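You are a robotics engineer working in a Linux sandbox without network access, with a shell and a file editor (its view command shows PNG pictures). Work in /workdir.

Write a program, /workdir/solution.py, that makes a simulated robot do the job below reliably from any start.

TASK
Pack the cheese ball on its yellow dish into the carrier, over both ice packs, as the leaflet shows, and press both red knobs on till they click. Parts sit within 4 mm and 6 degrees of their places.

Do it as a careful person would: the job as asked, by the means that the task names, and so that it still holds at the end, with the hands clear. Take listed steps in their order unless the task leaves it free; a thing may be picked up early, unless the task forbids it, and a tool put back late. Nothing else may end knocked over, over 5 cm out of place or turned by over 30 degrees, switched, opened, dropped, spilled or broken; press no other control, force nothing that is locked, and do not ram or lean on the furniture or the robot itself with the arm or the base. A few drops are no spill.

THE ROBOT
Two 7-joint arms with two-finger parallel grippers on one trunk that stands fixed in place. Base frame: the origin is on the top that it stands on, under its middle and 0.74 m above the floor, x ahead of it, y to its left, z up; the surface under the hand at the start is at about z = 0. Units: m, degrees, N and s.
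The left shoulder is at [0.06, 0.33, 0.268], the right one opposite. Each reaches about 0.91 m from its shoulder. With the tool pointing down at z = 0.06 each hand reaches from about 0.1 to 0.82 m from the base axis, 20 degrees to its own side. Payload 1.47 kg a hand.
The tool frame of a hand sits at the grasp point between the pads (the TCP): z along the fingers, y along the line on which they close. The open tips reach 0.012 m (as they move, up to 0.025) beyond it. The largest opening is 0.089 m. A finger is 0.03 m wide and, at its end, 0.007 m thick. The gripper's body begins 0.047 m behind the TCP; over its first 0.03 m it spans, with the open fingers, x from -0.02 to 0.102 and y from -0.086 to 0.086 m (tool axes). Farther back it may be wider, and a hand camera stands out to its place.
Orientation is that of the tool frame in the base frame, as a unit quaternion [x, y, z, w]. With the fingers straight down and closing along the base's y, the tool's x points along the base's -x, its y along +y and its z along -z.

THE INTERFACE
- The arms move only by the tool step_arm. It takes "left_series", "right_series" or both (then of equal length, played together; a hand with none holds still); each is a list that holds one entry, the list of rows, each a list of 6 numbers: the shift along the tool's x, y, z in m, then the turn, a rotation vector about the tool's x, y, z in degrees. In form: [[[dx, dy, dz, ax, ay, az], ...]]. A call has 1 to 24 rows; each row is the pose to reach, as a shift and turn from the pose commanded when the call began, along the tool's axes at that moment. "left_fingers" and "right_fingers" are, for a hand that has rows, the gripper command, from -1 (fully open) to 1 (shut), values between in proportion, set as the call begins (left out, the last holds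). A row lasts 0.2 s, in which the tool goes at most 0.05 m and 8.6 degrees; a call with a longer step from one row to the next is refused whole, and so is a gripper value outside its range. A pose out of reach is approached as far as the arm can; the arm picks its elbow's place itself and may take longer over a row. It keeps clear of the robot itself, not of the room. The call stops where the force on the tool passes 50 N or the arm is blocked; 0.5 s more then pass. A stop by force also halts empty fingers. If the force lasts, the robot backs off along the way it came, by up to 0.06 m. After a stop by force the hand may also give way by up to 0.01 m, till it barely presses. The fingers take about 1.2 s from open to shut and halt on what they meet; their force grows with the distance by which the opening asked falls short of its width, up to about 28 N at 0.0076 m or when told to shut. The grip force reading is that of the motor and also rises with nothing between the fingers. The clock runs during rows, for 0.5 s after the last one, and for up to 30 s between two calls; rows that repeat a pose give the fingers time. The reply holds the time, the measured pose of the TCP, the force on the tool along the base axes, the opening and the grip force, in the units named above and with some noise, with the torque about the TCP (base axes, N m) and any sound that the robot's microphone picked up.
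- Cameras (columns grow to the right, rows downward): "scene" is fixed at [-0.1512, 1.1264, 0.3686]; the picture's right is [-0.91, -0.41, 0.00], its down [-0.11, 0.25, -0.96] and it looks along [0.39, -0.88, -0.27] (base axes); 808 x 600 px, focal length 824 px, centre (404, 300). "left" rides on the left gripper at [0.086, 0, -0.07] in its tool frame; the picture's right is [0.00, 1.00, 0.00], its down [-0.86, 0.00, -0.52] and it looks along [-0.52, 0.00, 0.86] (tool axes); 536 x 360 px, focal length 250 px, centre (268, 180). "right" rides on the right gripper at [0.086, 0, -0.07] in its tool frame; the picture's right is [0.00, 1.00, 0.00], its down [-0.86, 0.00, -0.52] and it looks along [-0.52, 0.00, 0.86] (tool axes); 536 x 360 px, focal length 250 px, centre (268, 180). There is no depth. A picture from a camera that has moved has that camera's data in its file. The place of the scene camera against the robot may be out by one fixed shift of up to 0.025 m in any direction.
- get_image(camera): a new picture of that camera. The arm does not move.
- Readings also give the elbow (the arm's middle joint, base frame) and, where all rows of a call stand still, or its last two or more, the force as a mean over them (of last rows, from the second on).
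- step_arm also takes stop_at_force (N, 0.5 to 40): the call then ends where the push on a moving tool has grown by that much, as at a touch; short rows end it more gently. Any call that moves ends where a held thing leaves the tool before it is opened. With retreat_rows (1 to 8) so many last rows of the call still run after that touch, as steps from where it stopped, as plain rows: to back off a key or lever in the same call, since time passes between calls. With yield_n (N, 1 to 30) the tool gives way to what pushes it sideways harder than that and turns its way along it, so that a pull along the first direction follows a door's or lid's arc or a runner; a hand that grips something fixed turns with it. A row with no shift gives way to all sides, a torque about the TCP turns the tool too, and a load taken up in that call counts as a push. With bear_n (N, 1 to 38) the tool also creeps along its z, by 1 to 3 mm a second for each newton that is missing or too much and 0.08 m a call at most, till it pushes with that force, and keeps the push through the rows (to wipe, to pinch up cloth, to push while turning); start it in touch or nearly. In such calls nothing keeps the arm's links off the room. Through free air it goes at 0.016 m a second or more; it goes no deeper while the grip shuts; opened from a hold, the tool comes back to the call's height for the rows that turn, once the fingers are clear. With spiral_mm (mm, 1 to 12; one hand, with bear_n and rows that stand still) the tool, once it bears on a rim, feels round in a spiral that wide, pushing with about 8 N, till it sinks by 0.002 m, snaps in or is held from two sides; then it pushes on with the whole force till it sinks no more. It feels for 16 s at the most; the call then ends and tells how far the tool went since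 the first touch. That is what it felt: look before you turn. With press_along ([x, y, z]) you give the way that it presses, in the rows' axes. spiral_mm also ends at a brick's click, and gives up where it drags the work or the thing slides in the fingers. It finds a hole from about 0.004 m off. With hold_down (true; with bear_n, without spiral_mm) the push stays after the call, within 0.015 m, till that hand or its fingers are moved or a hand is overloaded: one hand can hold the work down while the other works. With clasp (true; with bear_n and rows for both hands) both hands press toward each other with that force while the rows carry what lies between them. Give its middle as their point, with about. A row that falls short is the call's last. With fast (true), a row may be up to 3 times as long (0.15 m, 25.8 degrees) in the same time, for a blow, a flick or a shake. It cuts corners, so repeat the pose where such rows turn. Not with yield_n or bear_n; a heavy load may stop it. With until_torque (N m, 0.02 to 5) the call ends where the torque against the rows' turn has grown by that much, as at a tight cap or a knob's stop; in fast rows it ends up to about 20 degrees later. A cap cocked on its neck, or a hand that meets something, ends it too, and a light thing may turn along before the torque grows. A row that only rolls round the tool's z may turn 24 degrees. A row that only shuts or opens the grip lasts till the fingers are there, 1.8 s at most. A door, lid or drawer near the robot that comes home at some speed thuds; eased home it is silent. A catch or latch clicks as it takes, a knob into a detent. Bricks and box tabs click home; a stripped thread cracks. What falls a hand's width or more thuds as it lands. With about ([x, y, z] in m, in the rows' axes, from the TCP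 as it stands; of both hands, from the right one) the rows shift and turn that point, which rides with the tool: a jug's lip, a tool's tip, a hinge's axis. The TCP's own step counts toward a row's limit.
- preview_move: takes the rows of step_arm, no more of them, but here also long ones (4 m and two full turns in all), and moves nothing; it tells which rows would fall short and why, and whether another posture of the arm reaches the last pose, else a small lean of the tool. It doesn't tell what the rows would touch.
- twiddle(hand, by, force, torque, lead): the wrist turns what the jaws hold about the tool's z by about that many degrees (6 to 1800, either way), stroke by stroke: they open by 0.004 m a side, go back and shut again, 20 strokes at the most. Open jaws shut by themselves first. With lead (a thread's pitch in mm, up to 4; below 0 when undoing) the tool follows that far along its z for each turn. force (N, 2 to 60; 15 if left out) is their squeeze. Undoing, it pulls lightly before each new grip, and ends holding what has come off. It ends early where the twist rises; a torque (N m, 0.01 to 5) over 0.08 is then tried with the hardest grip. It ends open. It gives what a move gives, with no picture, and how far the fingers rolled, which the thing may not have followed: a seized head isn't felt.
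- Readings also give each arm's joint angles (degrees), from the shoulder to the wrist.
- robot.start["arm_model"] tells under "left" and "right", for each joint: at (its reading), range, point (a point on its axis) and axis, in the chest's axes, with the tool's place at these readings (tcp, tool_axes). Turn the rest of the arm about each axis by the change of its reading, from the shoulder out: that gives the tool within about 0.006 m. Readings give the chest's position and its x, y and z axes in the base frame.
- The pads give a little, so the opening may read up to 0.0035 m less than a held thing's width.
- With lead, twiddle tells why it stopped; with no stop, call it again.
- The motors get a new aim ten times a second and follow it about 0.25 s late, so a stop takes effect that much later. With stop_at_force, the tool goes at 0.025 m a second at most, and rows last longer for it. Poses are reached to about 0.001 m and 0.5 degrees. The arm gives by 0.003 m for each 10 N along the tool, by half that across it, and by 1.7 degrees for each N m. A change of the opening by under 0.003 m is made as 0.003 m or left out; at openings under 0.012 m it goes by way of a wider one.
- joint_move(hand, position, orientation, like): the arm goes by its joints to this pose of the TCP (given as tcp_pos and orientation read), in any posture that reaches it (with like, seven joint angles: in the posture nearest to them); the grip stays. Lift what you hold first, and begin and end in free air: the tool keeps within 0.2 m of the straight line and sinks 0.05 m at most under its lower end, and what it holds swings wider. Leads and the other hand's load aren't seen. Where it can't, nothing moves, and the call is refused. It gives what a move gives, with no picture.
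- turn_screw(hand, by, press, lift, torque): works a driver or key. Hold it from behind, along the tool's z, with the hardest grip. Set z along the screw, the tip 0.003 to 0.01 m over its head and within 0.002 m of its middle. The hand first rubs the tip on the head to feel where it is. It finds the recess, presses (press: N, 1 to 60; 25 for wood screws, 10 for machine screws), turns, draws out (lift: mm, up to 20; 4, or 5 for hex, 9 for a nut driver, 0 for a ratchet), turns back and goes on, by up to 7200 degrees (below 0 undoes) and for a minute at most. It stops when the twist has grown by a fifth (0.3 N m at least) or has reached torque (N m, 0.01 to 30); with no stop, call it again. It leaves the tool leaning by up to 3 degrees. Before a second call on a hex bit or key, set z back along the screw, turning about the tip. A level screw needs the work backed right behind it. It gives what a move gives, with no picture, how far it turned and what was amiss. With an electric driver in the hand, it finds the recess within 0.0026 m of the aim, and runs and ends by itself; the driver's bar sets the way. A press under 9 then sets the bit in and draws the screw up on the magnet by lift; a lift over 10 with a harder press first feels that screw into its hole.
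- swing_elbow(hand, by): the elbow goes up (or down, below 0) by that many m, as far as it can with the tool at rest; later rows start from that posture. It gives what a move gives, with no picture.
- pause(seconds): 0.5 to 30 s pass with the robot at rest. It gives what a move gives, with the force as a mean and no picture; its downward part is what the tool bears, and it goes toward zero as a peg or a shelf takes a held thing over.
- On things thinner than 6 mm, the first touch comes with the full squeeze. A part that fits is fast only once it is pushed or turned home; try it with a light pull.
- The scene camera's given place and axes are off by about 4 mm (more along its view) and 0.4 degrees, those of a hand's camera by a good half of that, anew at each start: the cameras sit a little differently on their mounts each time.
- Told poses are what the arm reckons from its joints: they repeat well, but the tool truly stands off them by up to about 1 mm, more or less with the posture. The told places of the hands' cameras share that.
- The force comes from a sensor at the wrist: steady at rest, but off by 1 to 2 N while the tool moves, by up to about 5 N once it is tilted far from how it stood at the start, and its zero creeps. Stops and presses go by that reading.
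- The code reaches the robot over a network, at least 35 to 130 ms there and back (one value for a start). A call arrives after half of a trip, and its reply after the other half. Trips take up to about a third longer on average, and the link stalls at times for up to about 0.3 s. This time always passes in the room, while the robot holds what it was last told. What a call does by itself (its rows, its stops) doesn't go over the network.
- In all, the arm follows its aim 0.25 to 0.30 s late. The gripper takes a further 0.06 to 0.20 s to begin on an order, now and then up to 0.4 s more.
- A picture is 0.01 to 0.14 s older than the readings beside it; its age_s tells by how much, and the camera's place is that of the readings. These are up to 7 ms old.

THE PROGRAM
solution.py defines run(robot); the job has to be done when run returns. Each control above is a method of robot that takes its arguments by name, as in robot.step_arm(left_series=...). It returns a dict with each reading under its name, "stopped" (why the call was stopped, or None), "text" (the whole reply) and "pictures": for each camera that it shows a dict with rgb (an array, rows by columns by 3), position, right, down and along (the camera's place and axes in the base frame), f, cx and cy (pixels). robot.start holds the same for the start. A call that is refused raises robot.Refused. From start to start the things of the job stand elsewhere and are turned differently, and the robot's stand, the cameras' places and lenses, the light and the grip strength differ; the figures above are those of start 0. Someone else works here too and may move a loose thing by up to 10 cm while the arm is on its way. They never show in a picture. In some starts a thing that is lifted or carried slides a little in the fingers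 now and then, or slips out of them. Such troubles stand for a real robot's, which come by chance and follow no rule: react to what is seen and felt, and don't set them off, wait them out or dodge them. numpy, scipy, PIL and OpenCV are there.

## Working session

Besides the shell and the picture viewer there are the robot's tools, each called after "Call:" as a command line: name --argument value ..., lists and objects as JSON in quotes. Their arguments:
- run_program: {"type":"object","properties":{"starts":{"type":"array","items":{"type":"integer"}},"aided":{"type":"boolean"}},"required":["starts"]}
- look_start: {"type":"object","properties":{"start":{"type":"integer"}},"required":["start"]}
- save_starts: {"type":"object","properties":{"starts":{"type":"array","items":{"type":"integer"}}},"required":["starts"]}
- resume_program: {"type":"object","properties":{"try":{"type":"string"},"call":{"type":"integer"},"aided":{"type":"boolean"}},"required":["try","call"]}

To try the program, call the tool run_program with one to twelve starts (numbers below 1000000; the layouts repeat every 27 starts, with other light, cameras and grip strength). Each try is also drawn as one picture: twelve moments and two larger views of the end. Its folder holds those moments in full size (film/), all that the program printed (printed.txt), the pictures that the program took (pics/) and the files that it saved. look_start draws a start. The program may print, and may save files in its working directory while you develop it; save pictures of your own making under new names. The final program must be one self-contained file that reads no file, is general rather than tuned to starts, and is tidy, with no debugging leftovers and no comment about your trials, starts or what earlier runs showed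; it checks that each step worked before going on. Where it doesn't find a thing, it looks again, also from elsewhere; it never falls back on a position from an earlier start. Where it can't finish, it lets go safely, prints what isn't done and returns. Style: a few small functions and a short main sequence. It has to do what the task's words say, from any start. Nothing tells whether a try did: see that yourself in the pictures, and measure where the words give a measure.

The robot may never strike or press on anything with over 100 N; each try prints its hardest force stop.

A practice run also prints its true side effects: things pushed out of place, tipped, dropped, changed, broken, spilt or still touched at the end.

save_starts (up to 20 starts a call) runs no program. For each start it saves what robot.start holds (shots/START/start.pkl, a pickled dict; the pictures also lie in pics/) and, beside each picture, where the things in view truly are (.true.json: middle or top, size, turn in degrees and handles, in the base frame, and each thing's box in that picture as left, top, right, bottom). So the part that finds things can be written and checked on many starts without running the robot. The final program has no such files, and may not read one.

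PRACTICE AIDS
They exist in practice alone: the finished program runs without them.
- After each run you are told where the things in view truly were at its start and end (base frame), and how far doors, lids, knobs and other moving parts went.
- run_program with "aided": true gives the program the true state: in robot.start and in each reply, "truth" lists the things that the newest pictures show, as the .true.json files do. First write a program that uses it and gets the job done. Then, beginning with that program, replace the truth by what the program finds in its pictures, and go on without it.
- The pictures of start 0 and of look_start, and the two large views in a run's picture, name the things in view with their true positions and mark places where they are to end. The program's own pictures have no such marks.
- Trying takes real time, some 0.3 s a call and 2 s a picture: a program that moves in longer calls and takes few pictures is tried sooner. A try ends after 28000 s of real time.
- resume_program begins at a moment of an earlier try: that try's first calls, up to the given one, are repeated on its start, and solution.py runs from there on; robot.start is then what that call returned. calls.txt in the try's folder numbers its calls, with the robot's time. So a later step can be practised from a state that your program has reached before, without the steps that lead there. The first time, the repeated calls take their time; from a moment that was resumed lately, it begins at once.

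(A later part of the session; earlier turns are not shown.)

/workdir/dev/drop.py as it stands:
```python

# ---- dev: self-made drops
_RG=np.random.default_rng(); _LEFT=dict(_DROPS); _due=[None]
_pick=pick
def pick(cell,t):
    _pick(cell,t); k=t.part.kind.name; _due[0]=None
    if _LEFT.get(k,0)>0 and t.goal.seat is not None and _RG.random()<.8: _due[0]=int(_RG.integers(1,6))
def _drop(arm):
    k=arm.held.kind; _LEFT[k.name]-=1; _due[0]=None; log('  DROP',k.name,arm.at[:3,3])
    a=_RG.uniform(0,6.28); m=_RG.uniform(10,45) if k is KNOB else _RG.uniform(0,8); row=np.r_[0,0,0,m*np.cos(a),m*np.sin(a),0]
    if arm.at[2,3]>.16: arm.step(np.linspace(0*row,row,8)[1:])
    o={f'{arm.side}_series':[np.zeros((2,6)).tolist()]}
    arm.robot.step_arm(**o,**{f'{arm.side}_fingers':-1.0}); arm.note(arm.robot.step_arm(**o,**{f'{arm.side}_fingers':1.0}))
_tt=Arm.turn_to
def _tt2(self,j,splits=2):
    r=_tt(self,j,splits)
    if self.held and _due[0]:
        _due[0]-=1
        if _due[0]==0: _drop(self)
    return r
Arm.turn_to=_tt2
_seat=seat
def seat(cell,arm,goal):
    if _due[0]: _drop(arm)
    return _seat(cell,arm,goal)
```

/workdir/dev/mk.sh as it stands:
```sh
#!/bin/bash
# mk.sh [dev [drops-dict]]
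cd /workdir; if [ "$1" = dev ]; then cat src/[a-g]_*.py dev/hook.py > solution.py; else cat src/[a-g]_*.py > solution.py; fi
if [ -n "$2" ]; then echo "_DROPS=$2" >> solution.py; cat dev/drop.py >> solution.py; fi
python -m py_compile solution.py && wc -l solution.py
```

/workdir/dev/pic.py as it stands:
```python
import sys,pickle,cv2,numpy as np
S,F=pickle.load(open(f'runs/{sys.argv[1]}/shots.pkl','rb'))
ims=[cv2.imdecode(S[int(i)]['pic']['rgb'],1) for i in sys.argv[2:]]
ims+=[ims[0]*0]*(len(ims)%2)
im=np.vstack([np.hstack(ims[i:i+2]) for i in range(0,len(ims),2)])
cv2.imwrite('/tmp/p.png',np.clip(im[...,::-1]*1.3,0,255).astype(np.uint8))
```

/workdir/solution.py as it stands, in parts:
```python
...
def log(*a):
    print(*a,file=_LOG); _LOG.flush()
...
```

Call:
run_program --starts '[414,441,424,425,426,427,428,429,430,431,432,433]'

```text
start 414: the program ran to its end; ended at 784 s after 498 calls; force stops 0; side effects: none; picture: runs/040_start414/film.png
truly, at the start (base frame, m): carrier base middle [0.4, 0.181, 0.031], turned -87.0 degrees; ice pack middle [0.16, 0.153, 0.011], turned 46.0 degrees; ice pack middle [0.213, 0.379, 0.011], turned -104.0 degrees; carrier shelf middle [0.519, -0.244, 0.018], turned -158.0 degrees; cheese ball dish middle [0.219, -0.086, 0.047], turned -142.0 degrees; carrier dome middle [0.368, 0.513, 0.068], turned 86.0 degrees; locking knob middle [0.298, -0.37, 0.011], turned 163.0 degrees; locking knob middle [0.253, -0.297, 0.011], turned 13.0 degrees; leaflet middle [0.632, 0.111, 0.133], turned -95.0 degrees
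truly, at the end (base frame, m): carrier base middle [0.4, 0.181, 0.031], turned -86.0 degrees; ice pack middle [0.441, 0.183, 0.016], turned 94.0 degrees; ice pack middle [0.361, 0.178, 0.016], turned -86.0 degrees; carrier shelf middle [0.401, 0.179, 0.048], turned 94.0 degrees; cheese ball dish middle [0.4, 0.181, 0.081], turned -87.0 degrees; carrier dome middle [0.402, 0.18, 0.11], turned 94.0 degrees; locking knob middle [0.409, 0.048, 0.058], turned 15.0 degrees; locking knob middle [0.392, 0.313, 0.058], turned 46.0 degrees
truly, parts that move: microwave time dial turns from 0 (shut) to 330 (open) degrees: 0 at the start, 0 to 0 on the way, 0 at the end
Trying again: the ice pack slipped out of the fingers.
Trying again: the dome is not where it was.
Trying again: the dome slipped out of the fingers.
The carrier is packed.

start 441: the program ran to its end; ended at 743 s after 473 calls; force stops 0; side effects: none; picture: runs/040_start441/film.png
truly, at the start (base frame, m): carrier base middle [0.4, 0.181, 0.031], turned -87.0 degrees; ice pack middle [0.16, 0.153, 0.011], turned 46.0 degrees; carrier shelf middle [0.519, -0.244, 0.018], turned -158.0 degrees; cheese ball dish middle [0.219, -0.086, 0.047], turned -142.0 degrees; carrier dome middle [0.368, 0.513, 0.068], turned 86.0 degrees; locking knob middle [0.298, -0.37, 0.011], turned 163.0 degrees; locking knob middle [0.253, -0.297, 0.011], turned 13.0 degrees; leaflet middle [0.632, 0.11, 0.133], turned -95.0 degrees
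truly, at the end (base frame, m): carrier base middle [0.399, 0.18, 0.031], turned -86.0 degrees; ice pack middle [0.439, 0.184, 0.016], turned 93.0 degrees; ice pack middle [0.36, 0.179, 0.016], turned -87.0 degrees; carrier shelf middle [0.4, 0.179, 0.048], turned 94.0 degrees; cheese ball dish middle [0.399, 0.181, 0.081], turned -87.0 degrees; carrier dome middle [0.4, 0.18, 0.11], turned -86.0 degrees; locking knob middle [0.408, 0.048, 0.058], turned 16.0 degrees; locking knob middle [0.391, 0.313, 0.058], turned 48.0 degrees
truly, parts that move: microwave time dial turns from 0 (shut) to 330 (open) degrees: 0 at the start, 0 to 0 on the way, 0 at the end; microwave start button slides from 0 (shut) to 2 (open) mm: -0 at the start, -0 to -0 on the way, -0 at the end; microwave stop button slides from 0 (shut) to 2 (open) mm: -0 at the start, -0 to -0 on the way, -0 at the end
Trying again: the right arm refused a move: it found no way there; nothing moved.
Trying again: the dish slipped out of the fingers.
Trying again: the dome slipped out of the fingers.
The carrier is packed.

start 424: the program ran to its end; ended at 599 s after 372 calls; force stops 0; side effects: none; picture: runs/040_start424/film.png
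truly, at the start (base frame, m): carrier base middle [0.409, -0.089, 0.031], turned -84.0 degrees; ice pack middle [0.241, 0.122, 0.011], turned -83.0 degrees; ice pack middle [0.099, 0.169, 0.011], turned 46.0 degrees; carrier shelf middle [0.38, -0.442, 0.018], turned 173.0 degrees; cheese ball dish middle [0.137, -0.128, 0.047], turned 26.0 degrees; carrier dome middle [0.467, 0.301, 0.068], turned -164.0 degrees; locking knob middle [0.185, -0.327, 0.011], turned -77.0 degrees; locking knob middle [0.419, -0.571, 0.011], turned 27.0 degrees; leaflet middle [0.634, -0.125, 0.133], turned -91.0 degrees
truly, at the end (base frame, m): carrier base middle [0.406, -0.089, 0.031], turned -84.0 degrees; ice pack middle [0.366, -0.093, 0.016], turned 95.0 degrees; ice pack middle [0.446, -0.084, 0.016], turned -84.0 degrees; carrier shelf middle [0.407, -0.09, 0.048], turned 96.0 degrees; cheese ball dish middle [0.407, -0.09, 0.081], turned -83.0 degrees; carrier dome middle [0.408, -0.091, 0.11], turned 96.0 degrees; locking knob middle [0.393, 0.043, 0.058], turned 18.0 degrees; locking knob middle [0.42, -0.222, 0.058], turned -136.0 degrees
Trying again: the ice pack is not where it was.
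The carrier is packed.

start 425: the program ran to its end; ended at 591 s after 372 calls; force stops 0; side effects: none; picture: runs/040_start425/film.png
truly, at the start (base frame, m): carrier base middle [0.402, -0.002, 0.031], turned -91.0 degrees; ice pack middle [0.131, 0.113, 0.011], turned 84.0 degrees; ice pack middle [0.171, 0.317, 0.011], turned -73.0 degrees; carrier shelf middle [0.468, -0.429, 0.018], turned -165.0 degrees; cheese ball dish middle [0.193, -0.07, 0.047], turned 16.0 degrees; carrier dome middle [0.393, 0.356, 0.068], turned 108.0 degrees; locking knob middle [0.221, -0.447, 0.011], turned 90.0 degrees; locking knob middle [0.126, -0.227, 0.011], turned 123.0 degrees; leaflet middle [0.605, -0.05, 0.133], turned -89.0 degrees
truly, at the end (base frame, m): carrier base middle [0.404, -0.002, 0.031], turned -90.0 degrees; ice pack middle [0.444, -0.002, 0.016], turned 89.0 degrees; ice pack middle [0.363, -0.002, 0.016], turned 89.0 degrees; carrier shelf middle [0.404, -0.004, 0.048], turned -90.0 degrees; cheese ball dish middle [0.404, -0.002, 0.081], turned -91.0 degrees; carrier dome middle [0.404, -0.003, 0.11], turned -90.0 degrees; locking knob middle [0.403, -0.135, 0.058], turned 19.0 degrees; locking knob middle [0.405, 0.131, 0.058], turned 172.0 degrees
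truly, parts that move: microwave start button slides from 0 (shut) to 2 (open) mm: -0 at the start, -0 to -0 on the way, -0 at the end; microwave time dial turns from 0 (shut) to 330 (open) degrees: 0 at the start, 0 to 0 on the way, 0 at the end; microwave stop button slides from 0 (shut) to 2 (open) mm: -0 at the start, -0 to -0 on the way, -0 at the end
Trying again: the ice pack is not where it was.
The carrier is packed.

start 426: the program ran to its end; ended at 503 s after 329 calls; force stops 0; side effects: none; picture: runs/040_start426/film.png
truly, at the start (base frame, m): carrier base middle [0.418, -0.205, 0.031], turned -92.0 degrees; ice pack middle [0.24, -0.235, 0.011], turned -66.0 degrees; ice pack middle [0.131, 0.146, 0.011], turned 75.0 degrees; carrier shelf middle [0.532, -0.571, 0.018], turned 1.0 degrees; cheese ball dish middle [0.301, -0.476, 0.047], turned 69.0 degrees; carrier dome middle [0.395, 0.193, 0.068], turned -92.0 degrees; locking knob middle [0.081, -0.504, 0.011], turned -48.0 degrees; locking knob middle [0.301, -0.641, 0.011], turned -12.0 degrees; leaflet middle [0.633, -0.19, 0.133], turned -91.0 degrees
truly, at the end (base frame, m): carrier base middle [0.419, -0.205, 0.031], turned -92.0 degrees; ice pack middle [0.459, -0.207, 0.016], turned 88.0 degrees; ice pack middle [0.38, -0.203, 0.016], turned -92.0 degrees; carrier shelf middle [0.419, -0.206, 0.048], turned 88.0 degrees; cheese ball dish middle [0.419, -0.206, 0.081], turned 88.0 degrees; carrier dome middle [0.418, -0.205, 0.11], turned -92.0 degrees; locking knob middle [0.424, -0.072, 0.058], turned 119.0 degrees; locking knob middle [0.414, -0.338, 0.058], turned -123.0 degrees
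The carrier is packed.

start 427: the program ran to its end; ended at 523 s after 336 calls; force stops 0; side effects: none; picture: runs/040_start427/film.png
truly, at the start (base frame, m): carrier base middle [0.31, 0.058, 0.031], turned -179.0 degrees; ice pack middle [0.203, 0.282, 0.011], turned 148.0 degrees; ice pack middle [0.156, 0.523, 0.011], turned 40.0 degrees; carrier shelf middle [0.446, -0.253, 0.018], turned -22.0 degrees; cheese ball dish middle [0.111, -0.15, 0.047], turned 105.0 degrees; carrier dome middle [0.473, 0.503, 0.068], turned 49.0 degrees; locking knob middle [0.234, -0.27, 0.011], turned 177.0 degrees; locking knob middle [0.317, -0.083, 0.011], turned 66.0 degrees; leaflet middle [0.602, 0.095, 0.133], turned -90.0 degrees
truly, at the end (base frame, m): carrier base middle [0.311, 0.057, 0.031], turned -179.0 degrees; ice pack middle [0.312, 0.097, 0.016], turned -179.0 degrees; ice pack middle [0.311, 0.017, 0.016], turned -180.0 degrees; carrier shelf middle [0.313, 0.057, 0.048], turned -179.0 degrees; cheese ball dish middle [0.312, 0.056, 0.081], turned -179.0 degrees; carrier dome middle [0.31, 0.057, 0.11], turned -179.0 degrees; locking knob middle [0.178, 0.056, 0.058], turned -43.0 degrees; locking knob middle [0.444, 0.058, 0.058], turned 143.0 degrees
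truly, parts that move: microwave time dial turns from 0 (shut) to 330 (open) degrees: 0 at the start, 0 to 0 on the way, 0 at the end; microwave start button slides from 0 (shut) to 2 (open) mm: -0 at the start, -0 to -0 on the way, -0 at the end; microwave stop button slides from 0 (shut) to 2 (open) mm: -0 at the start, -0 to -0 on the way, -0 at the end
The carrier is packed.

start 428: the program ran to its end; ended at 988 s after 605 calls; force stops 0; side effects: none; picture: runs/040_start428/film.png
truly, at the start (base frame, m): carrier base middle [0.402, 0.169, 0.031], turned 84.0 degrees; ice pack middle [0.208, 0.202, 0.011], turned -51.0 degrees; ice pack middle [0.243, 0.473, 0.011], turned 174.0 degrees; carrier shelf middle [0.446, -0.273, 0.018], turned -100.0 degrees; cheese ball dish middle [0.203, -0.132, 0.047], turned 157.0 degrees; carrier dome middle [0.529, 0.517, 0.068], turned 20.0 degrees; locking knob middle [0.169, -0.311, 0.011], turned -104.0 degrees; locking knob middle [0.211, -0.018, 0.011], turned 121.0 degrees; leaflet middle [0.637, 0.135, 0.133], turned -90.0 degrees
truly, at the end (base frame, m): carrier base middle [0.402, 0.17, 0.031], turned 84.0 degrees; ice pack middle [0.441, 0.166, 0.016], turned -96.0 degrees; ice pack middle [0.363, 0.174, 0.016], turned 84.0 degrees; carrier shelf middle [0.402, 0.171, 0.048], turned -96.0 degrees; cheese ball dish middle [0.402, 0.169, 0.081], turned -96.0 degrees; carrier dome middle [0.402, 0.17, 0.11], turned -96.0 degrees; locking knob middle [0.388, 0.037, 0.058], turned 163.0 degrees; locking knob middle [0.415, 0.302, 0.058], turned -115.0 degrees
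truly, parts that move: microwave time dial turns from 0 (shut) to 330 (open) degrees: 0 at the start, 0 to 0 on the way, 0 at the end
Trying again: the ice pack slipped out of the fingers.
Trying again: the ice pack slipped out of the fingers.
Trying again: the ice pack slipped out of the fingers.
Trying again: the dish slipped out of the fingers.
The carrier is packed.

start 429: the program ran to its end; ended at 566 s after 368 calls; force stops 0; side effects: none; picture: runs/040_start429/film.png
truly, at the start (base frame, m): carrier base middle [0.37, 0.053, 0.031], turned -94.0 degrees; ice pack middle [0.147, 0.041, 0.011], turned -99.0 degrees; ice pack middle [0.223, 0.386, 0.011], turned -23.0 degrees; carrier shelf middle [0.516, -0.344, 0.018], turned 118.0 degrees; cheese ball dish middle [0.272, -0.319, 0.047], turned -90.0 degrees; carrier dome middle [0.42, 0.384, 0.068], turned -88.0 degrees; locking knob middle [0.497, -0.088, 0.011], turned -82.0 degrees; locking knob middle [0.143, -0.231, 0.011], turned 39.0 degrees; leaflet middle [0.637, 0.099, 0.133], turned -87.0 degrees
truly, at the end (base frame, m): carrier base middle [0.371, 0.052, 0.031], turned -95.0 degrees; ice pack middle [0.411, 0.049, 0.016], turned -94.0 degrees; ice pack middle [0.331, 0.055, 0.016], turned -94.0 degrees; carrier shelf middle [0.371, 0.051, 0.048], turned -94.0 degrees; cheese ball dish middle [0.371, 0.053, 0.081], turned -95.0 degrees; carrier dome middle [0.371, 0.05, 0.11], turned -95.0 degrees; locking knob middle [0.36, -0.081, 0.058], turned -137.0 degrees; locking knob middle [0.381, 0.184, 0.058], turned 104.0 degrees
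truly, parts that move: microwave time dial turns from 0 (shut) to 330 (open) degrees: 0 at the start, 0 to 0 on the way, 0 at the end
Trying again: the dish is not where it was.
The carrier is packed.

start 430: the program ran to its end; ended at 3096 s after 1544 calls; force stops 0; side effects: none; picture: runs/040_start430/film.png
truly, at the start (base frame, m): carrier base middle [0.416, -0.081, 0.031], turned -95.0 degrees; ice pack middle [0.184, -0.138, 0.011], turned 155.0 degrees; ice pack middle [0.07, 0.18, 0.011], turned 61.0 degrees; carrier shelf middle [0.584, -0.485, 0.018], turned -123.0 degrees; cheese ball dish middle [0.226, -0.368, 0.047], turned 175.0 degrees; carrier dome middle [0.385, 0.295, 0.068], turned -63.0 degrees; locking knob middle [0.353, -0.504, 0.011], turned -50.0 degrees; locking knob middle [0.305, -0.555, 0.011], turned 5.0 degrees; leaflet middle [0.645, -0.082, 0.133], turned -90.0 degrees
truly, at the end (base frame, m): carrier base middle [0.423, -0.083, 0.031], turned -96.0 degrees; ice pack middle [0.461, -0.088, 0.016], turned 84.0 degrees; carrier shelf middle [0.423, -0.084, 0.048], turned 84.0 degrees; cheese ball dish middle [0.422, -0.083, 0.081], turned 84.0 degrees; carrier dome middle [0.421, -0.084, 0.11], turned 84.0 degrees; locking knob middle [0.408, -0.215, 0.058], turned -160.0 degrees; locking knob middle [0.437, 0.05, 0.058], turned 89.0 degrees
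truly, parts that move: microwave time dial turns from 0 (shut) to 330 (open) degrees: 0 at the start, 0 to 0 on the way, 0 at the end; microwave start button slides from 0 (shut) to 2 (open) mm: -0 at the start, -0 to -0 on the way, -0 at the end; microwave stop button slides from 0 (shut) to 2 (open) mm: -0 at the start, -0 to -0 on the way, -0 at the end; microwave door turns from 0 (shut) to 100 (open) degrees: 0 at the start, 0 to 0 on the way, 0 at the end
Trying again: the ice pack slipped out of the fingers.
Trying again: the ice pack slipped out of the fingers.
Trying again: the fingers missed the ice pack.
Trying again: the fingers missed the ice pack.
Trying again: the fingers missed the ice pack.
Trying again: the fingers missed the ice pack.
Trying again: the fingers missed the ice pack.
Trying again: the fingers missed the ice pack.
Trying again: the fingers missed the ice pack.
Trying again: the fingers missed the ice pack.
Trying again: the fingers missed the ice pack.
Trying again: the ice pack slipped out of the fingers.
The carrier is packed.

start 431: the program ran to its end; ended at 519 s after 335 calls; force stops 0; side effects: none; picture: runs/040_start431/film.png
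truly, at the start (base frame, m): carrier base middle [0.41, -0.197, 0.031], turned -83.0 degrees; ice pack middle [0.222, -0.064, 0.011], turned -74.0 degrees; ice pack middle [0.157, 0.154, 0.011], turned -23.0 degrees; carrier shelf middle [0.482, -0.544, 0.018], turned -106.0 degrees; cheese ball dish middle [0.235, -0.483, 0.047], turned 28.0 degrees; carrier dome middle [0.478, 0.162, 0.068], turned 176.0 degrees; locking knob middle [0.172, -0.274, 0.011], turned 46.0 degrees; locking knob middle [0.271, -0.751, 0.011], turned -159.0 degrees; leaflet middle [0.636, -0.204, 0.133], turned -90.0 degrees
truly, at the end (base frame, m): carrier base middle [0.411, -0.199, 0.031], turned -82.0 degrees; ice pack middle [0.372, -0.204, 0.016], turned -82.0 degrees; ice pack middle [0.451, -0.193, 0.016], turned -83.0 degrees; carrier shelf middle [0.411, -0.2, 0.048], turned -82.0 degrees; cheese ball dish middle [0.412, -0.199, 0.081], turned -82.0 degrees; carrier dome middle [0.412, -0.2, 0.11], turned 98.0 degrees; locking knob middle [0.394, -0.067, 0.058], turned 105.0 degrees; locking knob middle [0.429, -0.33, 0.058], turned 37.0 degrees; microwave start button middle [0.299, 0.51, 0.219], slid to -0.0 (shut 0.0, open 0.002)
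truly, parts that move: microwave start button slides from 0 (shut) to 2 (open) mm: -0 at the start, -0 to -0 on the way, -0 at the end; microwave stop button slides from 0 (shut) to 2 (open) mm: -0 at the start, -0 to -0 on the way, -0 at the end
The carrier is packed.

start 432: the program ran to its end; ended at 568 s after 365 calls; force stops 0; side effects: none; picture: runs/040_start432/film.png
truly, at the start (base frame, m): carrier base middle [0.339, 0.118, 0.031], turned 162.0 degrees; ice pack middle [0.206, 0.345, 0.011], turned -179.0 degrees; ice pack middle [0.132, 0.533, 0.011], turned 29.0 degrees; carrier shelf middle [0.495, -0.294, 0.018], turned 129.0 degrees; cheese ball dish middle [0.263, -0.138, 0.047], turned -107.0 degrees; carrier dome middle [0.48, 0.496, 0.068], turned -70.0 degrees; locking knob middle [0.43, -0.063, 0.011], turned -111.0 degrees; locking knob middle [0.19, -0.357, 0.011], turned 46.0 degrees; leaflet middle [0.646, 0.099, 0.133], turned -90.0 degrees; microwave start button middle [0.299, 0.81, 0.219], slid to -0.0 (shut 0.0, open 0.002)
truly, at the end (base frame, m): carrier base middle [0.339, 0.118, 0.031], turned 162.0 degrees; ice pack middle [0.327, 0.081, 0.016], turned -18.0 degrees; carrier shelf middle [0.34, 0.118, 0.048], turned -18.0 degrees; cheese ball dish middle [0.339, 0.118, 0.081], turned 162.0 degrees; carrier dome middle [0.34, 0.119, 0.11], turned -18.0 degrees; locking knob middle [0.466, 0.078, 0.058], turned -89.0 degrees; locking knob middle [0.212, 0.159, 0.058], turned -135.0 degrees
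truly, parts that move: microwave start button slides from 0 (shut) to 2 (open) mm: -0 at the start, -0 to -0 on the way, -0 at the end; microwave time dial turns from 0 (shut) to 330 (open) degrees: 0 at the start, 0 to 0 on the way, 0 at the end; microwave stop button slides from 0 (shut) to 2 (open) mm: -0 at the start, -0 to -0 on the way, -0 at the end
Trying again: there is no free way for the right arm.
The carrier is packed.

start 433: the program ran to its end; ended at 507 s after 326 calls; force stops 0; side effects: none; picture: runs/040_start433/film.png
truly, at the start (base frame, m): carrier base middle [0.402, 0.068, 0.031], turned -98.0 degrees; ice pack middle [0.204, 0.16, 0.011], turned -36.0 degrees; ice pack middle [0.203, 0.453, 0.011], turned 155.0 degrees; carrier shelf middle [0.502, -0.28, 0.018], turned -33.0 degrees; cheese ball dish middle [0.127, -0.176, 0.047], turned -175.0 degrees; carrier dome middle [0.392, 0.472, 0.068], turned -93.0 degrees; locking knob middle [0.251, -0.044, 0.011], turned 121.0 degrees; locking knob middle [0.325, -0.173, 0.011], turned -174.0 degrees; leaflet middle [0.63, 0.126, 0.133], turned -87.0 degrees
truly, at the end (base frame, m): carrier base middle [0.402, 0.068, 0.031], turned -97.0 degrees; ice pack middle [0.441, 0.063, 0.016], turned 83.0 degrees; ice pack middle [0.363, 0.073, 0.016], turned 83.0 degrees; carrier shelf middle [0.403, 0.07, 0.048], turned -97.0 degrees; cheese ball dish middle [0.402, 0.069, 0.081], turned -97.0 degrees; carrier dome middle [0.402, 0.067, 0.11], turned 83.0 degrees; locking knob middle [0.385, -0.064, 0.058], turned -176.0 degrees; locking knob middle [0.419, 0.2, 0.058], turned -91.0 degrees
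truly, parts that move: microwave time dial turns from 0 (shut) to 330 (open) degrees: 0 at the start, 0 to 0 on the way, 0 at the end
The carrier is packed.
```

```bash
cd /workdir && grep -n "REFUSED\|!!\|=====\|IDENT" runs/040_start430/log.txt | cut -c1-170 | head -64
```

```text
15:===== ice pack left cost 0.13 lean 0 x -0.0 w 0.053 goal tilt 0 open 0.075 
33:!! Trying again: the ice pack slipped out of the fingers.
61:  IDENT ice pack [11, 12, 13] [([0.217, -0.134, 0.0], False, '')]
75:  IDENT ice pack [14, 15] [([0.069, 0.18, -0.0], False, '')]
77:===== ice pack left cost 0.1 lean 0 x -0.0 w 0.053 goal tilt 0 open 0.075 
104:!! Trying again: the ice pack slipped out of the fingers.
161:  IDENT ice pack [31, 32] [([0.069, 0.181, -0.0], False, '')]
179:  IDENT ice pack [33, 34, 35] [([0.459, -0.07, 0.007], True, '')]
186:===== ice pack left cost 5.1 lean 0 x -0.0 w 0.053 goal tilt 0 open 0.057999999999999996 
187:===== ice pack left cost 5.1 lean 0 x -0.0 w 0.053 goal tilt 0 open 0.057999999999999996 
210:!! Trying again: the fingers missed the ice pack.
269:  IDENT ice pack [48, 49] [([0.069, 0.18, -0.0], False, '')]
285:  IDENT ice pack [50, 51, 52] [([0.459, -0.072, 0.007], True, '')]
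292:===== ice pack left cost 5.14 lean 0 x -0.0 w 0.053 goal tilt 0 open 0.057999999999999996 
293:===== ice pack left cost 5.14 lean 0 x -0.0 w 0.053 goal tilt 0 open 0.057999999999999996 
316:!! Trying again: the fingers missed the ice pack.
375:  IDENT ice pack [65, 66] [([0.071, 0.181, -0.0], False, '')]
392:  IDENT ice pack [67, 68, 69] [([0.459, -0.072, 0.007], True, '')]
399:===== ice pack left cost 5.13 lean 0 x -0.0 w 0.053 goal tilt 0 open 0.057999999999999996 
400:===== ice pack left cost 5.13 lean 0 x -0.0 w 0.053 goal tilt 0 open 0.057999999999999996 
423:!! Trying again: the fingers missed the ice pack.
482:  IDENT ice pack [82, 83] [([0.069, 0.181, -0.0], False, '')]
499:  IDENT ice pack [84, 85, 86] [([0.459, -0.072, 0.007], True, '')]
506:===== ice pack left cost 5.14 lean 0 x -0.0 w 0.053 goal tilt 0 open 0.057999999999999996 
507:===== ice pack left cost 5.14 lean 0 x -0.0 w 0.053 goal tilt 0 open 0.057999999999999996 
530:!! Trying again: the fingers missed the ice pack.
589:  IDENT ice pack [99, 100] [([0.068, 0.181, -0.0], False, '')]
606:  IDENT ice pack [101, 102, 103] [([0.459, -0.073, 0.007], True, '')]
613:===== ice pack left cost 5.13 lean 0 x -0.0 w 0.053 goal tilt 0 open 0.057999999999999996 
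614:===== ice pack left cost 5.13 lean 0 x -0.0 w 0.053 goal tilt 0 open 0.057999999999999996 
637:!! Trying again: the fingers missed the ice pack.
696:  IDENT ice pack [116, 117] [([0.069, 0.18, -0.0], False, '')]
713:  IDENT ice pack [118, 119, 120] [([0.459, -0.073, 0.007], True, '')]
720:===== ice pack left cost 5.12 lean 0 x -0.0 w 0.053 goal tilt 0 open 0.057999999999999996 
721:===== ice pack left cost 5.12 lean 0 x -0.0 w 0.053 goal tilt 0 open 0.057999999999999996 
744:!! Trying again: the fingers missed the ice pack.
803:  IDENT ice pack [133, 134] [([0.069, 0.181, -0.0], False, '')]
821:  IDENT ice pack [135, 136, 137] [([0.46, -0.074, 0.007], True, '')]
828:===== ice pack left cost 5.12 lean 0 x -0.0 w 0.053 goal tilt 0 open 0.057999999999999996 
829:===== ice pack left cost 5.12 lean 0 x -0.0 w 0.053 goal tilt 0 open 0.057999999999999996 
852:!! Trying again: the fingers missed the ice pack.
911:  IDENT ice pack [150, 151] [([0.069, 0.181, -0.0], False, '')]
928:  IDENT ice pack [152, 153, 154] [([0.459, -0.074, 0.007], True, '')]
935:===== ice pack left cost 5.12 lean 0 x -0.0 w 0.053 goal tilt 0 open 0.057999999999999996 
936:===== ice pack left cost 5.12 lean 0 x -0.0 w 0.053 goal tilt 0 open 0.057999999999999996 
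959:!! Trying again: the fingers missed the ice pack.
1018:  IDENT ice pack [167, 168] [([0.069, 0.181, -0.0], False, '')]
1035:  IDENT ice pack [169, 170, 171] [([0.46, -0.075, 0.007], True, '')]
1042:===== ice pack left cost 5.07 lean 0 x -0.0 w 0.053 goal tilt 0 open 0.057999999999999996 
1043:===== ice pack left cost 5.07 lean 0 x -0.0 w 0.053 goal tilt 0 open 0.057999999999999996 
1059:!! Trying again: the fingers missed the ice pack.
1118:  IDENT ice pack [184, 185] [([0.069, 0.181, -0.0], False, '')]
1135:  IDENT ice pack [186, 187, 188] [([0.463, -0.088, 0.003], True, '')]
1137:===== ice pack right cost 0.65 lean 0 x -0.015 w 0.053 goal tilt 0 open 0.075 
1156:!! Trying again: the ice pack slipped out of the fingers.
1193:  IDENT ice pack [198, 199, 200] [([0.24, -0.019, -0.0], False, '')]
1195:===== ice pack right cost 0.08 lean 0 x -0.0 w 0.053 goal tilt 0 open 0.075 
1244:===== shelf right cost 0.35 lean 0 x -0.087 w 0.006 goal tilt 0 open 0.035 
1298:===== dish right cost 0.66 lean -10 x -0.069 w 0.006 goal tilt 0 open 0.035 
1349:===== dome left cost 0.05 lean 10 x 0.004 w 0.013 goal tilt 0 open 0.042 
1398:===== knob right cost 0.84 lean -10 x -0.004 w 0.0225 goal tilt 0 open 0.051500000000000004 
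1452:===== knob right cost 0.87 lean -20 x -0.009 w 0.0225 goal tilt 0 open 0.051500000000000004 
1490:!! The carrier is packed.
```

```bash
cd /workdir && bash dev/mk.sh && awk 'length>115' solution.py | wc -l && grep -c "pickle\|open(\|_SPY\|log(" solution.py; cp solution.py sol_v10.txt; rm -rf src_v10; cp -r src src_v10; sed -n 187,210p runs/040_start430/log.txt | cut -c1-190; sed -n 1043,1059p runs/040_start430/log.txt | cut -c1-190; python dev/pic.py 040_start430 36 37
```

```text
1605 solution.py
0
2
===== ice pack left cost 5.1 lean 0 x -0.0 w 0.053 goal tilt 0 open 0.057999999999999996 
200 393.5 step l [-0.0047, 0.1984, 0.6159] F [-0.6, -0.1, 0.4] M [0.0, -0.09, -0.02] w 0.0575 0.1 {'left_fingers': -0.303} 
201 395.6 join l [0.1858, -0.0661, 0.4639] q [55, 2, 19, 74, -2, 112, 64] 5.3 de 1 F [-0.3, 0.6, -0.2]  
202 397.6 join l [0.4587, -0.0714, 0.2126] q [44, 21, 2, 91, -3, 70, 130] 1.8 de 2 F [0.0, 0.1, 0.3]  
203 402.9 step l [0.4591, -0.0717, 0.0997] F [-0.1, 0.3, 0.0] M [-0.06, -0.02, 0.0] w 0.0575 0.0 {'stop_at_force': 8} 
205 get_image left shot 36
  FIT7 ice pack share 0.95 moved [-4.5 -2.3  3.1] [ 0.2  0.1 -0.1] 
206 405.7 step l [0.4567, -0.0674, 0.0723] F [-0.2, 0.5, 0.1] M [-0.09, -0.03, 0.0] w 0.0575 0.1  
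208 get_image left shot 37
  FIT8 ice pack share 0.95 moved [ 0.3 -0.3  1. ] [ 0.1  0.2 -0. ] 
  FIT9 ice pack share 0.95 moved [-0.1 -0.1  0.5] [ 0.  -0.1  0.1] 
209 409.9 step l [0.4565, -0.0681, 0.0506] F [-1.5, 0.2, 1.5] M [-0.02, -0.06, 0.0] w 0.0575 0.0 {'stop_at_force': 8} ['stopped in row 12 (left hand): the force on the tool changed by as muc
210 411.1 step l [0.457, -0.0676, 0.0741] F [-0.2, 0.1, 0.0] M [-0.02, -0.04, 0.0] w 0.0575 0.0  
211 414.4 step l [0.4557, -0.0677, 0.0511] F [-1.1, 0.6, 1.7] M [-0.1, -0.09, -0.02] w 0.0575 0.0 {'stop_at_force': 8} ['stopped in row 13 (left hand): the force on the tool changed by as mu
212 415.6 step l [0.4569, -0.0673, 0.0739] F [-0.2, 0.2, -0.1] M [-0.03, -0.03, 0.0] w 0.0575 0.2  
213 418.2 step l [0.456, -0.0677, 0.0556] F [-0.7, 0.3, 1.3] M [-0.06, -0.06, 0.0] w 0.0575 0.0 {'stop_at_force': 8} ['stopped in row 10 (left hand): the force on the tool changed by as much
214 419.5 step l [0.457, -0.0667, 0.0741] F [0.0, 0.3, -0.1] M [-0.05, 0.0, 0.0] w 0.0575 0.1  
215 422.7 step l [0.4536, -0.0678, 0.0516] F [-1.0, 0.6, 2.0] M [-0.1, -0.06, -0.01] w 0.0575 0.0 {'stop_at_force': 8} ['stopped in row 13 (left hand): the force on the tool changed by as mu
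216 423.9 step l [0.4575, -0.067, 0.0735] F [-0.5, 0.3, -0.2] M [-0.04, -0.08, -0.01] w 0.0575 0.0  
217 426.6 step l [0.4578, -0.0675, 0.0556] F [-0.2, 0.2, 0.4] M [-0.05, -0.02, -0.01] w 0.0575 0.0 {'stop_at_force': 8} ['stopped in row 10 (left hand): the force on the tool changed by as m
218 427.8 step l [0.4559, -0.0672, 0.0745] F [0.3, 0.4, -0.4] M [-0.07, 0.03, 0.0] w 0.0575 0.0  
219 428.8 step l [0.4558, -0.0672, 0.0743] F [-0.1, 0.4, -0.3] M [-0.07, -0.03, 0.0] w 0.0575 0.1 {'left_fingers': -0.303} 
220 430.2 step l [0.4565, -0.0676, 0.1043] F [-0.1, 0.5, -0.2] M [-0.07, -0.02, -0.01] w 0.0575 0.1  
!! Trying again: the fingers missed the ice pack.
===== ice pack left cost 5.07 lean 0 x -0.0 w 0.053 goal tilt 0 open 0.057999999999999996 
1112 2391.8 step l [-0.0046, 0.1991, 0.6157] F [-1.2, -0.7, 0.1] M [0.08, -0.18, -0.03] w 0.0575 0.0 {'left_fingers': -0.303} 
1113 2393.9 join l [0.1845, -0.0687, 0.4634] q [55, 2, 18, 73, -1, 112, 65] 7.3 de 1 F [-1.1, -0.4, 0.0]  
1114 2396.2 join l [0.4604, -0.076, 0.2118] q [48, 22, -2, 91, -1, 70, 129] 1.7 de 2 F [-0.8, -0.6, -0.2]  
1115 2401.5 step l [0.4607, -0.0765, 0.0993] F [-0.7, -0.4, 0.0] M [0.04, -0.12, 0.0] w 0.0575 0.1 {'stop_at_force': 8} 
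1117 get_image left shot 172
  FIT31 ice pack share 0.94 moved [-4.  -2.5  3.1] [ 0.1  0.2 -0.2] 
1118 2404.3 step l [0.4584, -0.0722, 0.0722] F [-1.0, -0.5, -0.4] M [0.06, -0.16, -0.01] w 0.0575 0.0  
1120 get_image left shot 173
  FIT32 ice pack share 0.96 moved [ 0.1 -0.2  0.8] [-0.2  0.   0.2] 
  FIT33 ice pack share 0.95 moved [-0.  -0.1  0.3] [-0.1 -0.1 -0.1] 
1121 2408.4 step l [0.4597, -0.0735, 0.0497] F [1.1, 0.2, 6.9] M [0.04, -0.4, 0.0] w 0.0589 2.7 {'stop_at_force': 8} 
1122 2410.2 step l [0.4578, -0.0768, 0.0516] F [-0.9, -0.6, -0.3] M [0.07, -0.16, 0.0] w 0.0 23.1 {'left_fingers': 1.0} ['stopped in row 1 (left hand): the held thing left the tool; the comm
1123 2411.2 step l [0.4582, -0.0767, 0.0516] F [-1.1, -0.5, -0.8] M [0.06, -0.19, 0.0] w 0.0 22.9 {'left_fingers': 1.0} 
1124 2413.2 step l [0.4579, -0.0764, 0.0516] F [-0.7, -0.5, -0.4] M [0.06, -0.12, -0.01] w 0.0581 0.2 {'left_fingers': -0.303} 
1125 2415.0 step l [0.4583, -0.0723, 0.1041] F [-0.8, -0.4, -0.5] M [0.05, -0.13, -0.01] w 0.0581 0.1  
!! Trying again: the fingers missed the ice pack.
```

Call:
run_program --starts '[434,435,436,437,438,439,440,442,443,444,445,446]'

```text
start 434: the program ran to its end; ended at 627 s after 379 calls; force stops 0; side effects: none; picture: runs/041_start434/film.png
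truly, at the start (base frame, m): carrier base middle [0.287, -0.138, 0.031], turned -171.0 degrees; ice pack middle [0.2, 0.087, 0.011], turned -97.0 degrees; ice pack middle [0.057, 0.151, 0.011], turned 124.0 degrees; carrier shelf middle [0.397, -0.437, 0.018], turned -86.0 degrees; cheese ball dish middle [0.237, -0.444, 0.047], turned -90.0 degrees; carrier dome middle [0.357, 0.14, 0.068], turned 87.0 degrees; locking knob middle [0.191, -0.584, 0.011], turned 14.0 degrees; locking knob middle [0.118, -0.425, 0.011], turned -20.0 degrees; leaflet middle [0.586, -0.154, 0.133], turned -90.0 degrees
truly, at the end (base frame, m): carrier base middle [0.289, -0.139, 0.031], turned -171.0 degrees; ice pack middle [0.296, -0.177, 0.016], turned 9.0 degrees; ice pack middle [0.283, -0.099, 0.016], turned -170.0 degrees; carrier shelf middle [0.29, -0.139, 0.048], turned -171.0 degrees; cheese ball dish middle [0.29, -0.138, 0.081], turned 9.0 degrees; carrier dome middle [0.289, -0.139, 0.11], turned 9.0 degrees; locking knob middle [0.42, -0.117, 0.058], turned 65.0 degrees; locking knob middle [0.157, -0.16, 0.058], turned -110.0 degrees
The carrier is packed.

start 435: the program ran to its end; ended at 519 s after 331 calls; force stops 0; side effects: none; picture: runs/041_start435/film.png
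truly, at the start (base frame, m): carrier base middle [0.404, -0.198, 0.031], turned -99.0 degrees; ice pack middle [0.222, -0.284, 0.011], turned -64.0 degrees; ice pack middle [0.101, 0.141, 0.011], turned 124.0 degrees; carrier shelf middle [0.529, -0.617, 0.018], turned 64.0 degrees; cheese ball dish middle [0.282, -0.46, 0.047], turned -93.0 degrees; carrier dome middle [0.408, 0.193, 0.068], turned -69.0 degrees; locking knob middle [0.118, -0.515, 0.011], turned -171.0 degrees; locking knob middle [0.233, -0.667, 0.011], turned -90.0 degrees; leaflet middle [0.638, -0.212, 0.133], turned -91.0 degrees
truly, at the end (base frame, m): carrier base middle [0.403, -0.199, 0.031], turned -98.0 degrees; ice pack middle [0.443, -0.205, 0.016], turned 82.0 degrees; carrier shelf middle [0.402, -0.2, 0.048], turned -98.0 degrees; cheese ball dish middle [0.405, -0.199, 0.081], turned -99.0 degrees; carrier dome middle [0.403, -0.2, 0.11], turned -98.0 degrees; locking knob middle [0.423, -0.067, 0.058], turned -30.0 degrees; locking knob middle [0.384, -0.33, 0.058], turned -168.0 degrees
The carrier is packed.

start 436: the program ran to its end; ended at 698 s after 434 calls; force stops 0; side effects: none; picture: runs/041_start436/film.png
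truly, at the start (base frame, m): carrier base middle [0.255, 0.059, 0.031], turned 31.0 degrees; ice pack middle [0.231, 0.302, 0.011], turned 137.0 degrees; ice pack middle [0.223, 0.482, 0.011], turned -7.0 degrees; carrier shelf middle [0.407, -0.233, 0.018], turned 94.0 degrees; cheese ball dish middle [0.184, -0.178, 0.047], turned -11.0 degrees; carrier dome middle [0.489, 0.48, 0.068], turned 84.0 degrees; locking knob middle [0.212, -0.339, 0.011], turned -138.0 degrees; locking knob middle [0.396, -0.447, 0.011], turned -117.0 degrees; leaflet middle [0.636, 0.096, 0.133], turned -90.0 degrees
truly, at the end (base frame, m): carrier base middle [0.254, 0.057, 0.031], turned 31.0 degrees; ice pack middle [0.234, 0.092, 0.016], turned -148.0 degrees; ice pack middle [0.274, 0.022, 0.016], turned 32.0 degrees; carrier shelf middle [0.255, 0.058, 0.048], turned 31.0 degrees; cheese ball dish middle [0.255, 0.057, 0.081], turned 31.0 degrees; carrier dome middle [0.254, 0.057, 0.11], turned -148.0 degrees; locking knob middle [0.368, 0.126, 0.058], turned -167.0 degrees; locking knob middle [0.141, -0.012, 0.058], turned 9.0 degrees
truly, parts that move: microwave time dial turns from 0 (shut) to 330 (open) degrees: 0 at the start, 0 to 0 on the way, 0 at the end
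Trying again: the ice pack slipped out of the fingers.
Trying again: the ice pack slipped out of the fingers.
The carrier is packed.

start 437: the program ran to its end; ended at 664 s after 417 calls; force stops 0; side effects: none; picture: runs/041_start437/film.png
truly, at the start (base frame, m): carrier base middle [0.401, 0.008, 0.031], turned -87.0 degrees; ice pack middle [0.23, -0.077, 0.011], turned -86.0 degrees; ice pack middle [0.106, 0.191, 0.011], turned -129.0 degrees; carrier shelf middle [0.414, -0.275, 0.018], turned -84.0 degrees; cheese ball dish middle [0.212, -0.269, 0.047], turned 160.0 degrees; carrier dome middle [0.341, 0.351, 0.068], turned -90.0 degrees; locking knob middle [0.406, -0.494, 0.011], turned 118.0 degrees; locking knob middle [0.183, -0.396, 0.011], turned 39.0 degrees; leaflet middle [0.636, -0.004, 0.133], turned -90.0 degrees
truly, at the end (base frame, m): carrier base middle [0.402, 0.009, 0.031], turned -87.0 degrees; ice pack middle [0.441, 0.011, 0.016], turned -87.0 degrees; ice pack middle [0.363, 0.006, 0.016], turned -87.0 degrees; carrier shelf middle [0.402, 0.01, 0.048], turned 93.0 degrees; cheese ball dish middle [0.403, 0.008, 0.081], turned -88.0 degrees; carrier dome middle [0.402, 0.008, 0.11], turned -87.0 degrees; locking knob middle [0.409, -0.124, 0.058], turned -30.0 degrees; locking knob middle [0.396, 0.141, 0.058], turned 91.0 degrees
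truly, parts that move: microwave time dial turns from 0 (shut) to 330 (open) degrees: 0 at the start, 0 to 0 on the way, 0 at the end
Trying again: the ice pack is not where it was.
The carrier is packed.

start 438: the program ran to its end; ended at 1720 s after 1037 calls; force stops 0; side effects: none; picture: runs/041_start438/film.png
truly, at the start (base frame, m): carrier base middle [0.304, -0.224, 0.031], turned 5.0 degrees; ice pack middle [0.203, 0.034, 0.011], turned 16.0 degrees; ice pack middle [0.166, 0.201, 0.011], turned 27.0 degrees; carrier shelf middle [0.56, -0.573, 0.018], turned 134.0 degrees; cheese ball dish middle [0.189, -0.583, 0.047], turned -87.0 degrees; carrier dome middle [0.491, 0.195, 0.068], turned 137.0 degrees; locking knob middle [0.31, -0.728, 0.011], turned 37.0 degrees; locking knob middle [0.222, -0.367, 0.011], turned -11.0 degrees; leaflet middle [0.636, -0.204, 0.133], turned -90.0 degrees
truly, at the end (base frame, m): carrier base middle [0.302, -0.225, 0.031], turned 5.0 degrees; ice pack middle [0.298, -0.186, 0.016], turned 5.0 degrees; ice pack middle [0.304, -0.264, 0.016], turned 5.0 degrees; carrier shelf middle [0.303, -0.224, 0.048], turned 5.0 degrees; cheese ball dish middle [0.303, -0.225, 0.081], turned 6.0 degrees; carrier dome middle [0.303, -0.225, 0.11], turned -175.0 degrees; locking knob middle [0.17, -0.237, 0.058], turned 53.0 degrees; locking knob middle [0.434, -0.212, 0.058], turned 73.0 degrees
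Trying again: the shelf is not where it was.
Trying again: the dish slipped out of the fingers.
Trying again: the knob slipped out of the fingers.
Trying again: the knob could not be taken to its place as it lay.
Trying again: the knob could not be taken to its place as it lay.
Trying again: the knob slipped out of the fingers.
Trying again: the knob slipped out of the fingers.
The carrier is packed.

start 439: the program ran to its end; ended at 537 s after 337 calls; force stops 0; side effects: none; picture: runs/041_start439/film.png
truly, at the start (base frame, m): carrier base middle [0.369, -0.11, 0.031], turned -88.0 degrees; ice pack middle [0.11, -0.027, 0.011], turned -95.0 degrees; ice pack middle [0.146, 0.174, 0.011], turned 104.0 degrees; carrier shelf middle [0.512, -0.489, 0.018], turned -12.0 degrees; cheese ball dish middle [0.201, -0.22, 0.047], turned 93.0 degrees; carrier dome middle [0.428, 0.283, 0.068], turned -6.0 degrees; locking knob middle [0.314, -0.464, 0.011], turned -21.0 degrees; locking knob middle [0.265, -0.607, 0.011], turned 13.0 degrees; leaflet middle [0.636, -0.104, 0.133], turned -90.0 degrees
truly, at the end (base frame, m): carrier base middle [0.372, -0.11, 0.031], turned -88.0 degrees; ice pack middle [0.411, -0.108, 0.016], turned 92.0 degrees; carrier shelf middle [0.372, -0.111, 0.048], turned -88.0 degrees; cheese ball dish middle [0.373, -0.11, 0.081], turned -88.0 degrees; carrier dome middle [0.372, -0.111, 0.11], turned -88.0 degrees; locking knob middle [0.376, -0.243, 0.058], turned -89.0 degrees; locking knob middle [0.368, 0.023, 0.058], turned 65.0 degrees
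The carrier is packed.

start 440: the program ran to its end; ended at 676 s after 411 calls; force stops 0; side effects: none; picture: runs/041_start440/film.png
truly, at the start (base frame, m): carrier base middle [0.409, -0.052, 0.031], turned -87.0 degrees; ice pack middle [0.159, 0.028, 0.011], turned 163.0 degrees; ice pack middle [0.189, 0.176, 0.011], turned -96.0 degrees; carrier shelf middle [0.419, -0.396, 0.018], turned -91.0 degrees; cheese ball dish middle [0.151, -0.545, 0.047], turned 9.0 degrees; carrier dome middle [0.471, 0.309, 0.068], turned -177.0 degrees; locking knob middle [0.442, -0.567, 0.011], turned 120.0 degrees; leaflet middle [0.643, -0.094, 0.133], turned -90.0 degrees
truly, at the end (base frame, m): carrier base middle [0.41, -0.052, 0.031], turned -87.0 degrees; ice pack middle [0.371, -0.054, 0.016], turned 93.0 degrees; ice pack middle [0.45, -0.05, 0.016], turned 93.0 degrees; carrier shelf middle [0.41, -0.054, 0.048], turned 93.0 degrees; cheese ball dish middle [0.41, -0.053, 0.081], turned -87.0 degrees; carrier dome middle [0.41, -0.053, 0.11], turned -87.0 degrees; locking knob middle [0.417, -0.185, 0.058], turned 13.0 degrees; locking knob middle [0.402, 0.081, 0.058], turned -41.0 degrees
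Trying again: the ice pack is not where it was.
The carrier is packed.

start 442: the program ran to its end; ended at 502 s after 326 calls; force stops 0; side effects: none; picture: runs/041_start442/film.png
truly, at the start (base frame, m): carrier base middle [0.418, -0.185, 0.031], turned -86.0 degrees; ice pack middle [0.17, -0.022, 0.011], turned -3.0 degrees; ice pack middle [0.239, 0.114, 0.011], turned -92.0 degrees; carrier shelf middle [0.505, -0.542, 0.018], turned -76.0 degrees; cheese ball dish middle [0.263, -0.453, 0.047], turned -16.0 degrees; carrier dome middle [0.529, 0.206, 0.068], turned -15.0 degrees; locking knob middle [0.13, -0.573, 0.011], turned 86.0 degrees; locking knob middle [0.402, -0.724, 0.011], turned -160.0 degrees; leaflet middle [0.641, -0.175, 0.133], turned -89.0 degrees
truly, at the end (base frame, m): carrier base middle [0.416, -0.186, 0.031], turned -86.0 degrees; ice pack middle [0.377, -0.189, 0.016], turned 94.0 degrees; ice pack middle [0.456, -0.183, 0.016], turned 94.0 degrees; carrier shelf middle [0.417, -0.188, 0.048], turned 94.0 degrees; cheese ball dish middle [0.416, -0.187, 0.081], turned -86.0 degrees; carrier dome middle [0.415, -0.187, 0.11], turned -86.0 degrees; locking knob middle [0.425, -0.319, 0.058], turned 50.0 degrees; locking knob middle [0.406, -0.054, 0.058], turned -147.0 degrees; microwave start button middle [0.3, 0.51, 0.219], slid to -0.0 (shut 0.0, open 0.002)
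truly, parts that move: microwave start button slides from 0 (shut) to 2 (open) mm: -0 at the start, -0 to -0 on the way, -0 at the end
The carrier is packed.

start 443: the program ran to its end; ended at 502 s after 331 calls; force stops 0; side effects: none; picture: runs/041_start443/film.png
truly, at the start (base frame, m): carrier base middle [0.355, -0.191, 0.031], turned -171.0 degrees; ice pack middle [0.19, -0.006, 0.011], turned 21.0 degrees; ice pack middle [0.155, 0.181, 0.011], turned 163.0 degrees; carrier shelf middle [0.527, -0.636, 0.018], turned 8.0 degrees; cheese ball dish middle [0.293, -0.425, 0.047], turned 36.0 degrees; carrier dome middle [0.471, 0.199, 0.068], turned 136.0 degrees; locking knob middle [0.356, -0.56, 0.011], turned -154.0 degrees; locking knob middle [0.165, -0.548, 0.011], turned 79.0 degrees; leaflet middle [0.636, -0.204, 0.133], turned -90.0 degrees
truly, at the end (base frame, m): carrier base middle [0.355, -0.191, 0.031], turned -171.0 degrees; ice pack middle [0.348, -0.151, 0.016], turned 9.0 degrees; carrier shelf middle [0.356, -0.19, 0.048], turned -171.0 degrees; cheese ball dish middle [0.356, -0.19, 0.081], turned 9.0 degrees; carrier dome middle [0.356, -0.19, 0.11], turned -171.0 degrees; locking knob middle [0.486, -0.17, 0.058], turned 163.0 degrees; locking knob middle [0.224, -0.212, 0.058], turned 37.0 degrees
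The carrier is packed.

start 444: the program ran to its end; ended at 681 s after 406 calls; force stops 0; side effects: none; picture: runs/041_start444/film.png
truly, at the start (base frame, m): carrier base middle [0.382, 0.049, 0.031], turned -90.0 degrees; ice pack middle [0.193, 0.325, 0.011], turned -138.0 degrees; carrier shelf middle [0.388, -0.273, 0.018], turned -167.0 degrees; cheese ball dish middle [0.189, 0.079, 0.047], turned -165.0 degrees; carrier dome middle [0.526, 0.398, 0.068], turned 155.0 degrees; locking knob middle [0.259, -0.083, 0.011], turned 164.0 degrees; locking knob middle [0.236, -0.358, 0.011], turned 128.0 degrees; leaflet middle [0.628, 0.017, 0.133], turned -91.0 degrees
truly, at the end (base frame, m): carrier base middle [0.382, 0.049, 0.031], turned -89.0 degrees; ice pack middle [0.423, 0.05, 0.016], turned 90.0 degrees; ice pack middle [0.344, 0.049, 0.016], turned 90.0 degrees; carrier shelf middle [0.383, 0.051, 0.048], turned 91.0 degrees; cheese ball dish middle [0.383, 0.049, 0.081], turned -90.0 degrees; carrier dome middle [0.382, 0.049, 0.11], turned 91.0 degrees; locking knob middle [0.384, -0.084, 0.058], turned -123.0 degrees; locking knob middle [0.381, 0.182, 0.058], turned 157.0 degrees
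truly, parts that move: microwave time dial turns from 0 (shut) to 330 (open) degrees: 0 at the start, 0 to 0 on the way, 0 at the end
Trying again: the ice pack is not where it was.
The carrier is packed.

start 445: the program ran to its end; ended at 609 s after 383 calls; force stops 0; side effects: none; picture: runs/041_start445/film.png
truly, at the start (base frame, m): carrier base middle [0.325, -0.144, 0.031], turned 1.0 degrees; ice pack middle [0.268, 0.117, 0.011], turned -93.0 degrees; ice pack middle [0.144, 0.158, 0.011], turned 47.0 degrees; carrier shelf middle [0.452, -0.513, 0.018], turned 102.0 degrees; cheese ball dish middle [0.205, -0.368, 0.047], turned 92.0 degrees; carrier dome middle [0.424, 0.273, 0.068], turned -80.0 degrees; locking knob middle [0.197, -0.533, 0.011], turned -90.0 degrees; locking knob middle [0.148, -0.485, 0.011], turned -57.0 degrees; leaflet middle [0.623, -0.119, 0.133], turned -92.0 degrees
truly, at the end (base frame, m): carrier base middle [0.325, -0.147, 0.031], turned 1.0 degrees; ice pack middle [0.324, -0.107, 0.016], turned -179.0 degrees; carrier shelf middle [0.327, -0.147, 0.048], turned 1.0 degrees; cheese ball dish middle [0.326, -0.147, 0.081], turned -179.0 degrees; carrier dome middle [0.325, -0.147, 0.11], turned 1.0 degrees; locking knob middle [0.458, -0.144, 0.058], turned -14.0 degrees; locking knob middle [0.192, -0.15, 0.058], turned 169.0 degrees
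Trying again: the shelf is not where it was.
The carrier is packed.

start 446: the program ran to its end; ended at 600 s after 373 calls; force stops 1, the hardest at 50 N; side effects: none; picture: runs/041_start446/film.png
truly, at the start (base frame, m): carrier base middle [0.396, -0.125, 0.031], turned -84.0 degrees; ice pack middle [0.122, -0.066, 0.011], turned -120.0 degrees; ice pack middle [0.252, 0.209, 0.011], turned -2.0 degrees; carrier shelf middle [0.59, -0.48, 0.018], turned -75.0 degrees; cheese ball dish middle [0.198, -0.308, 0.047], turned 72.0 degrees; carrier dome middle [0.436, 0.256, 0.068], turned -90.0 degrees; locking knob middle [0.403, -0.4, 0.011], turned 72.0 degrees; leaflet middle [0.65, -0.109, 0.133], turned -90.0 degrees
truly, at the end (base frame, m): carrier base middle [0.396, -0.128, 0.031], turned -85.0 degrees; ice pack middle [0.437, -0.124, 0.016], turned 95.0 degrees; carrier shelf middle [0.398, -0.129, 0.048], turned 95.0 degrees; cheese ball dish middle [0.398, -0.127, 0.081], turned 96.0 degrees; carrier dome middle [0.396, -0.127, 0.11], turned -85.0 degrees; locking knob middle [0.408, -0.26, 0.058], turned -33.0 degrees; locking knob middle [0.385, 0.005, 0.058], turned -150.0 degrees
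Trying again: the shelf is not where it was.
The carrier is packed.
```

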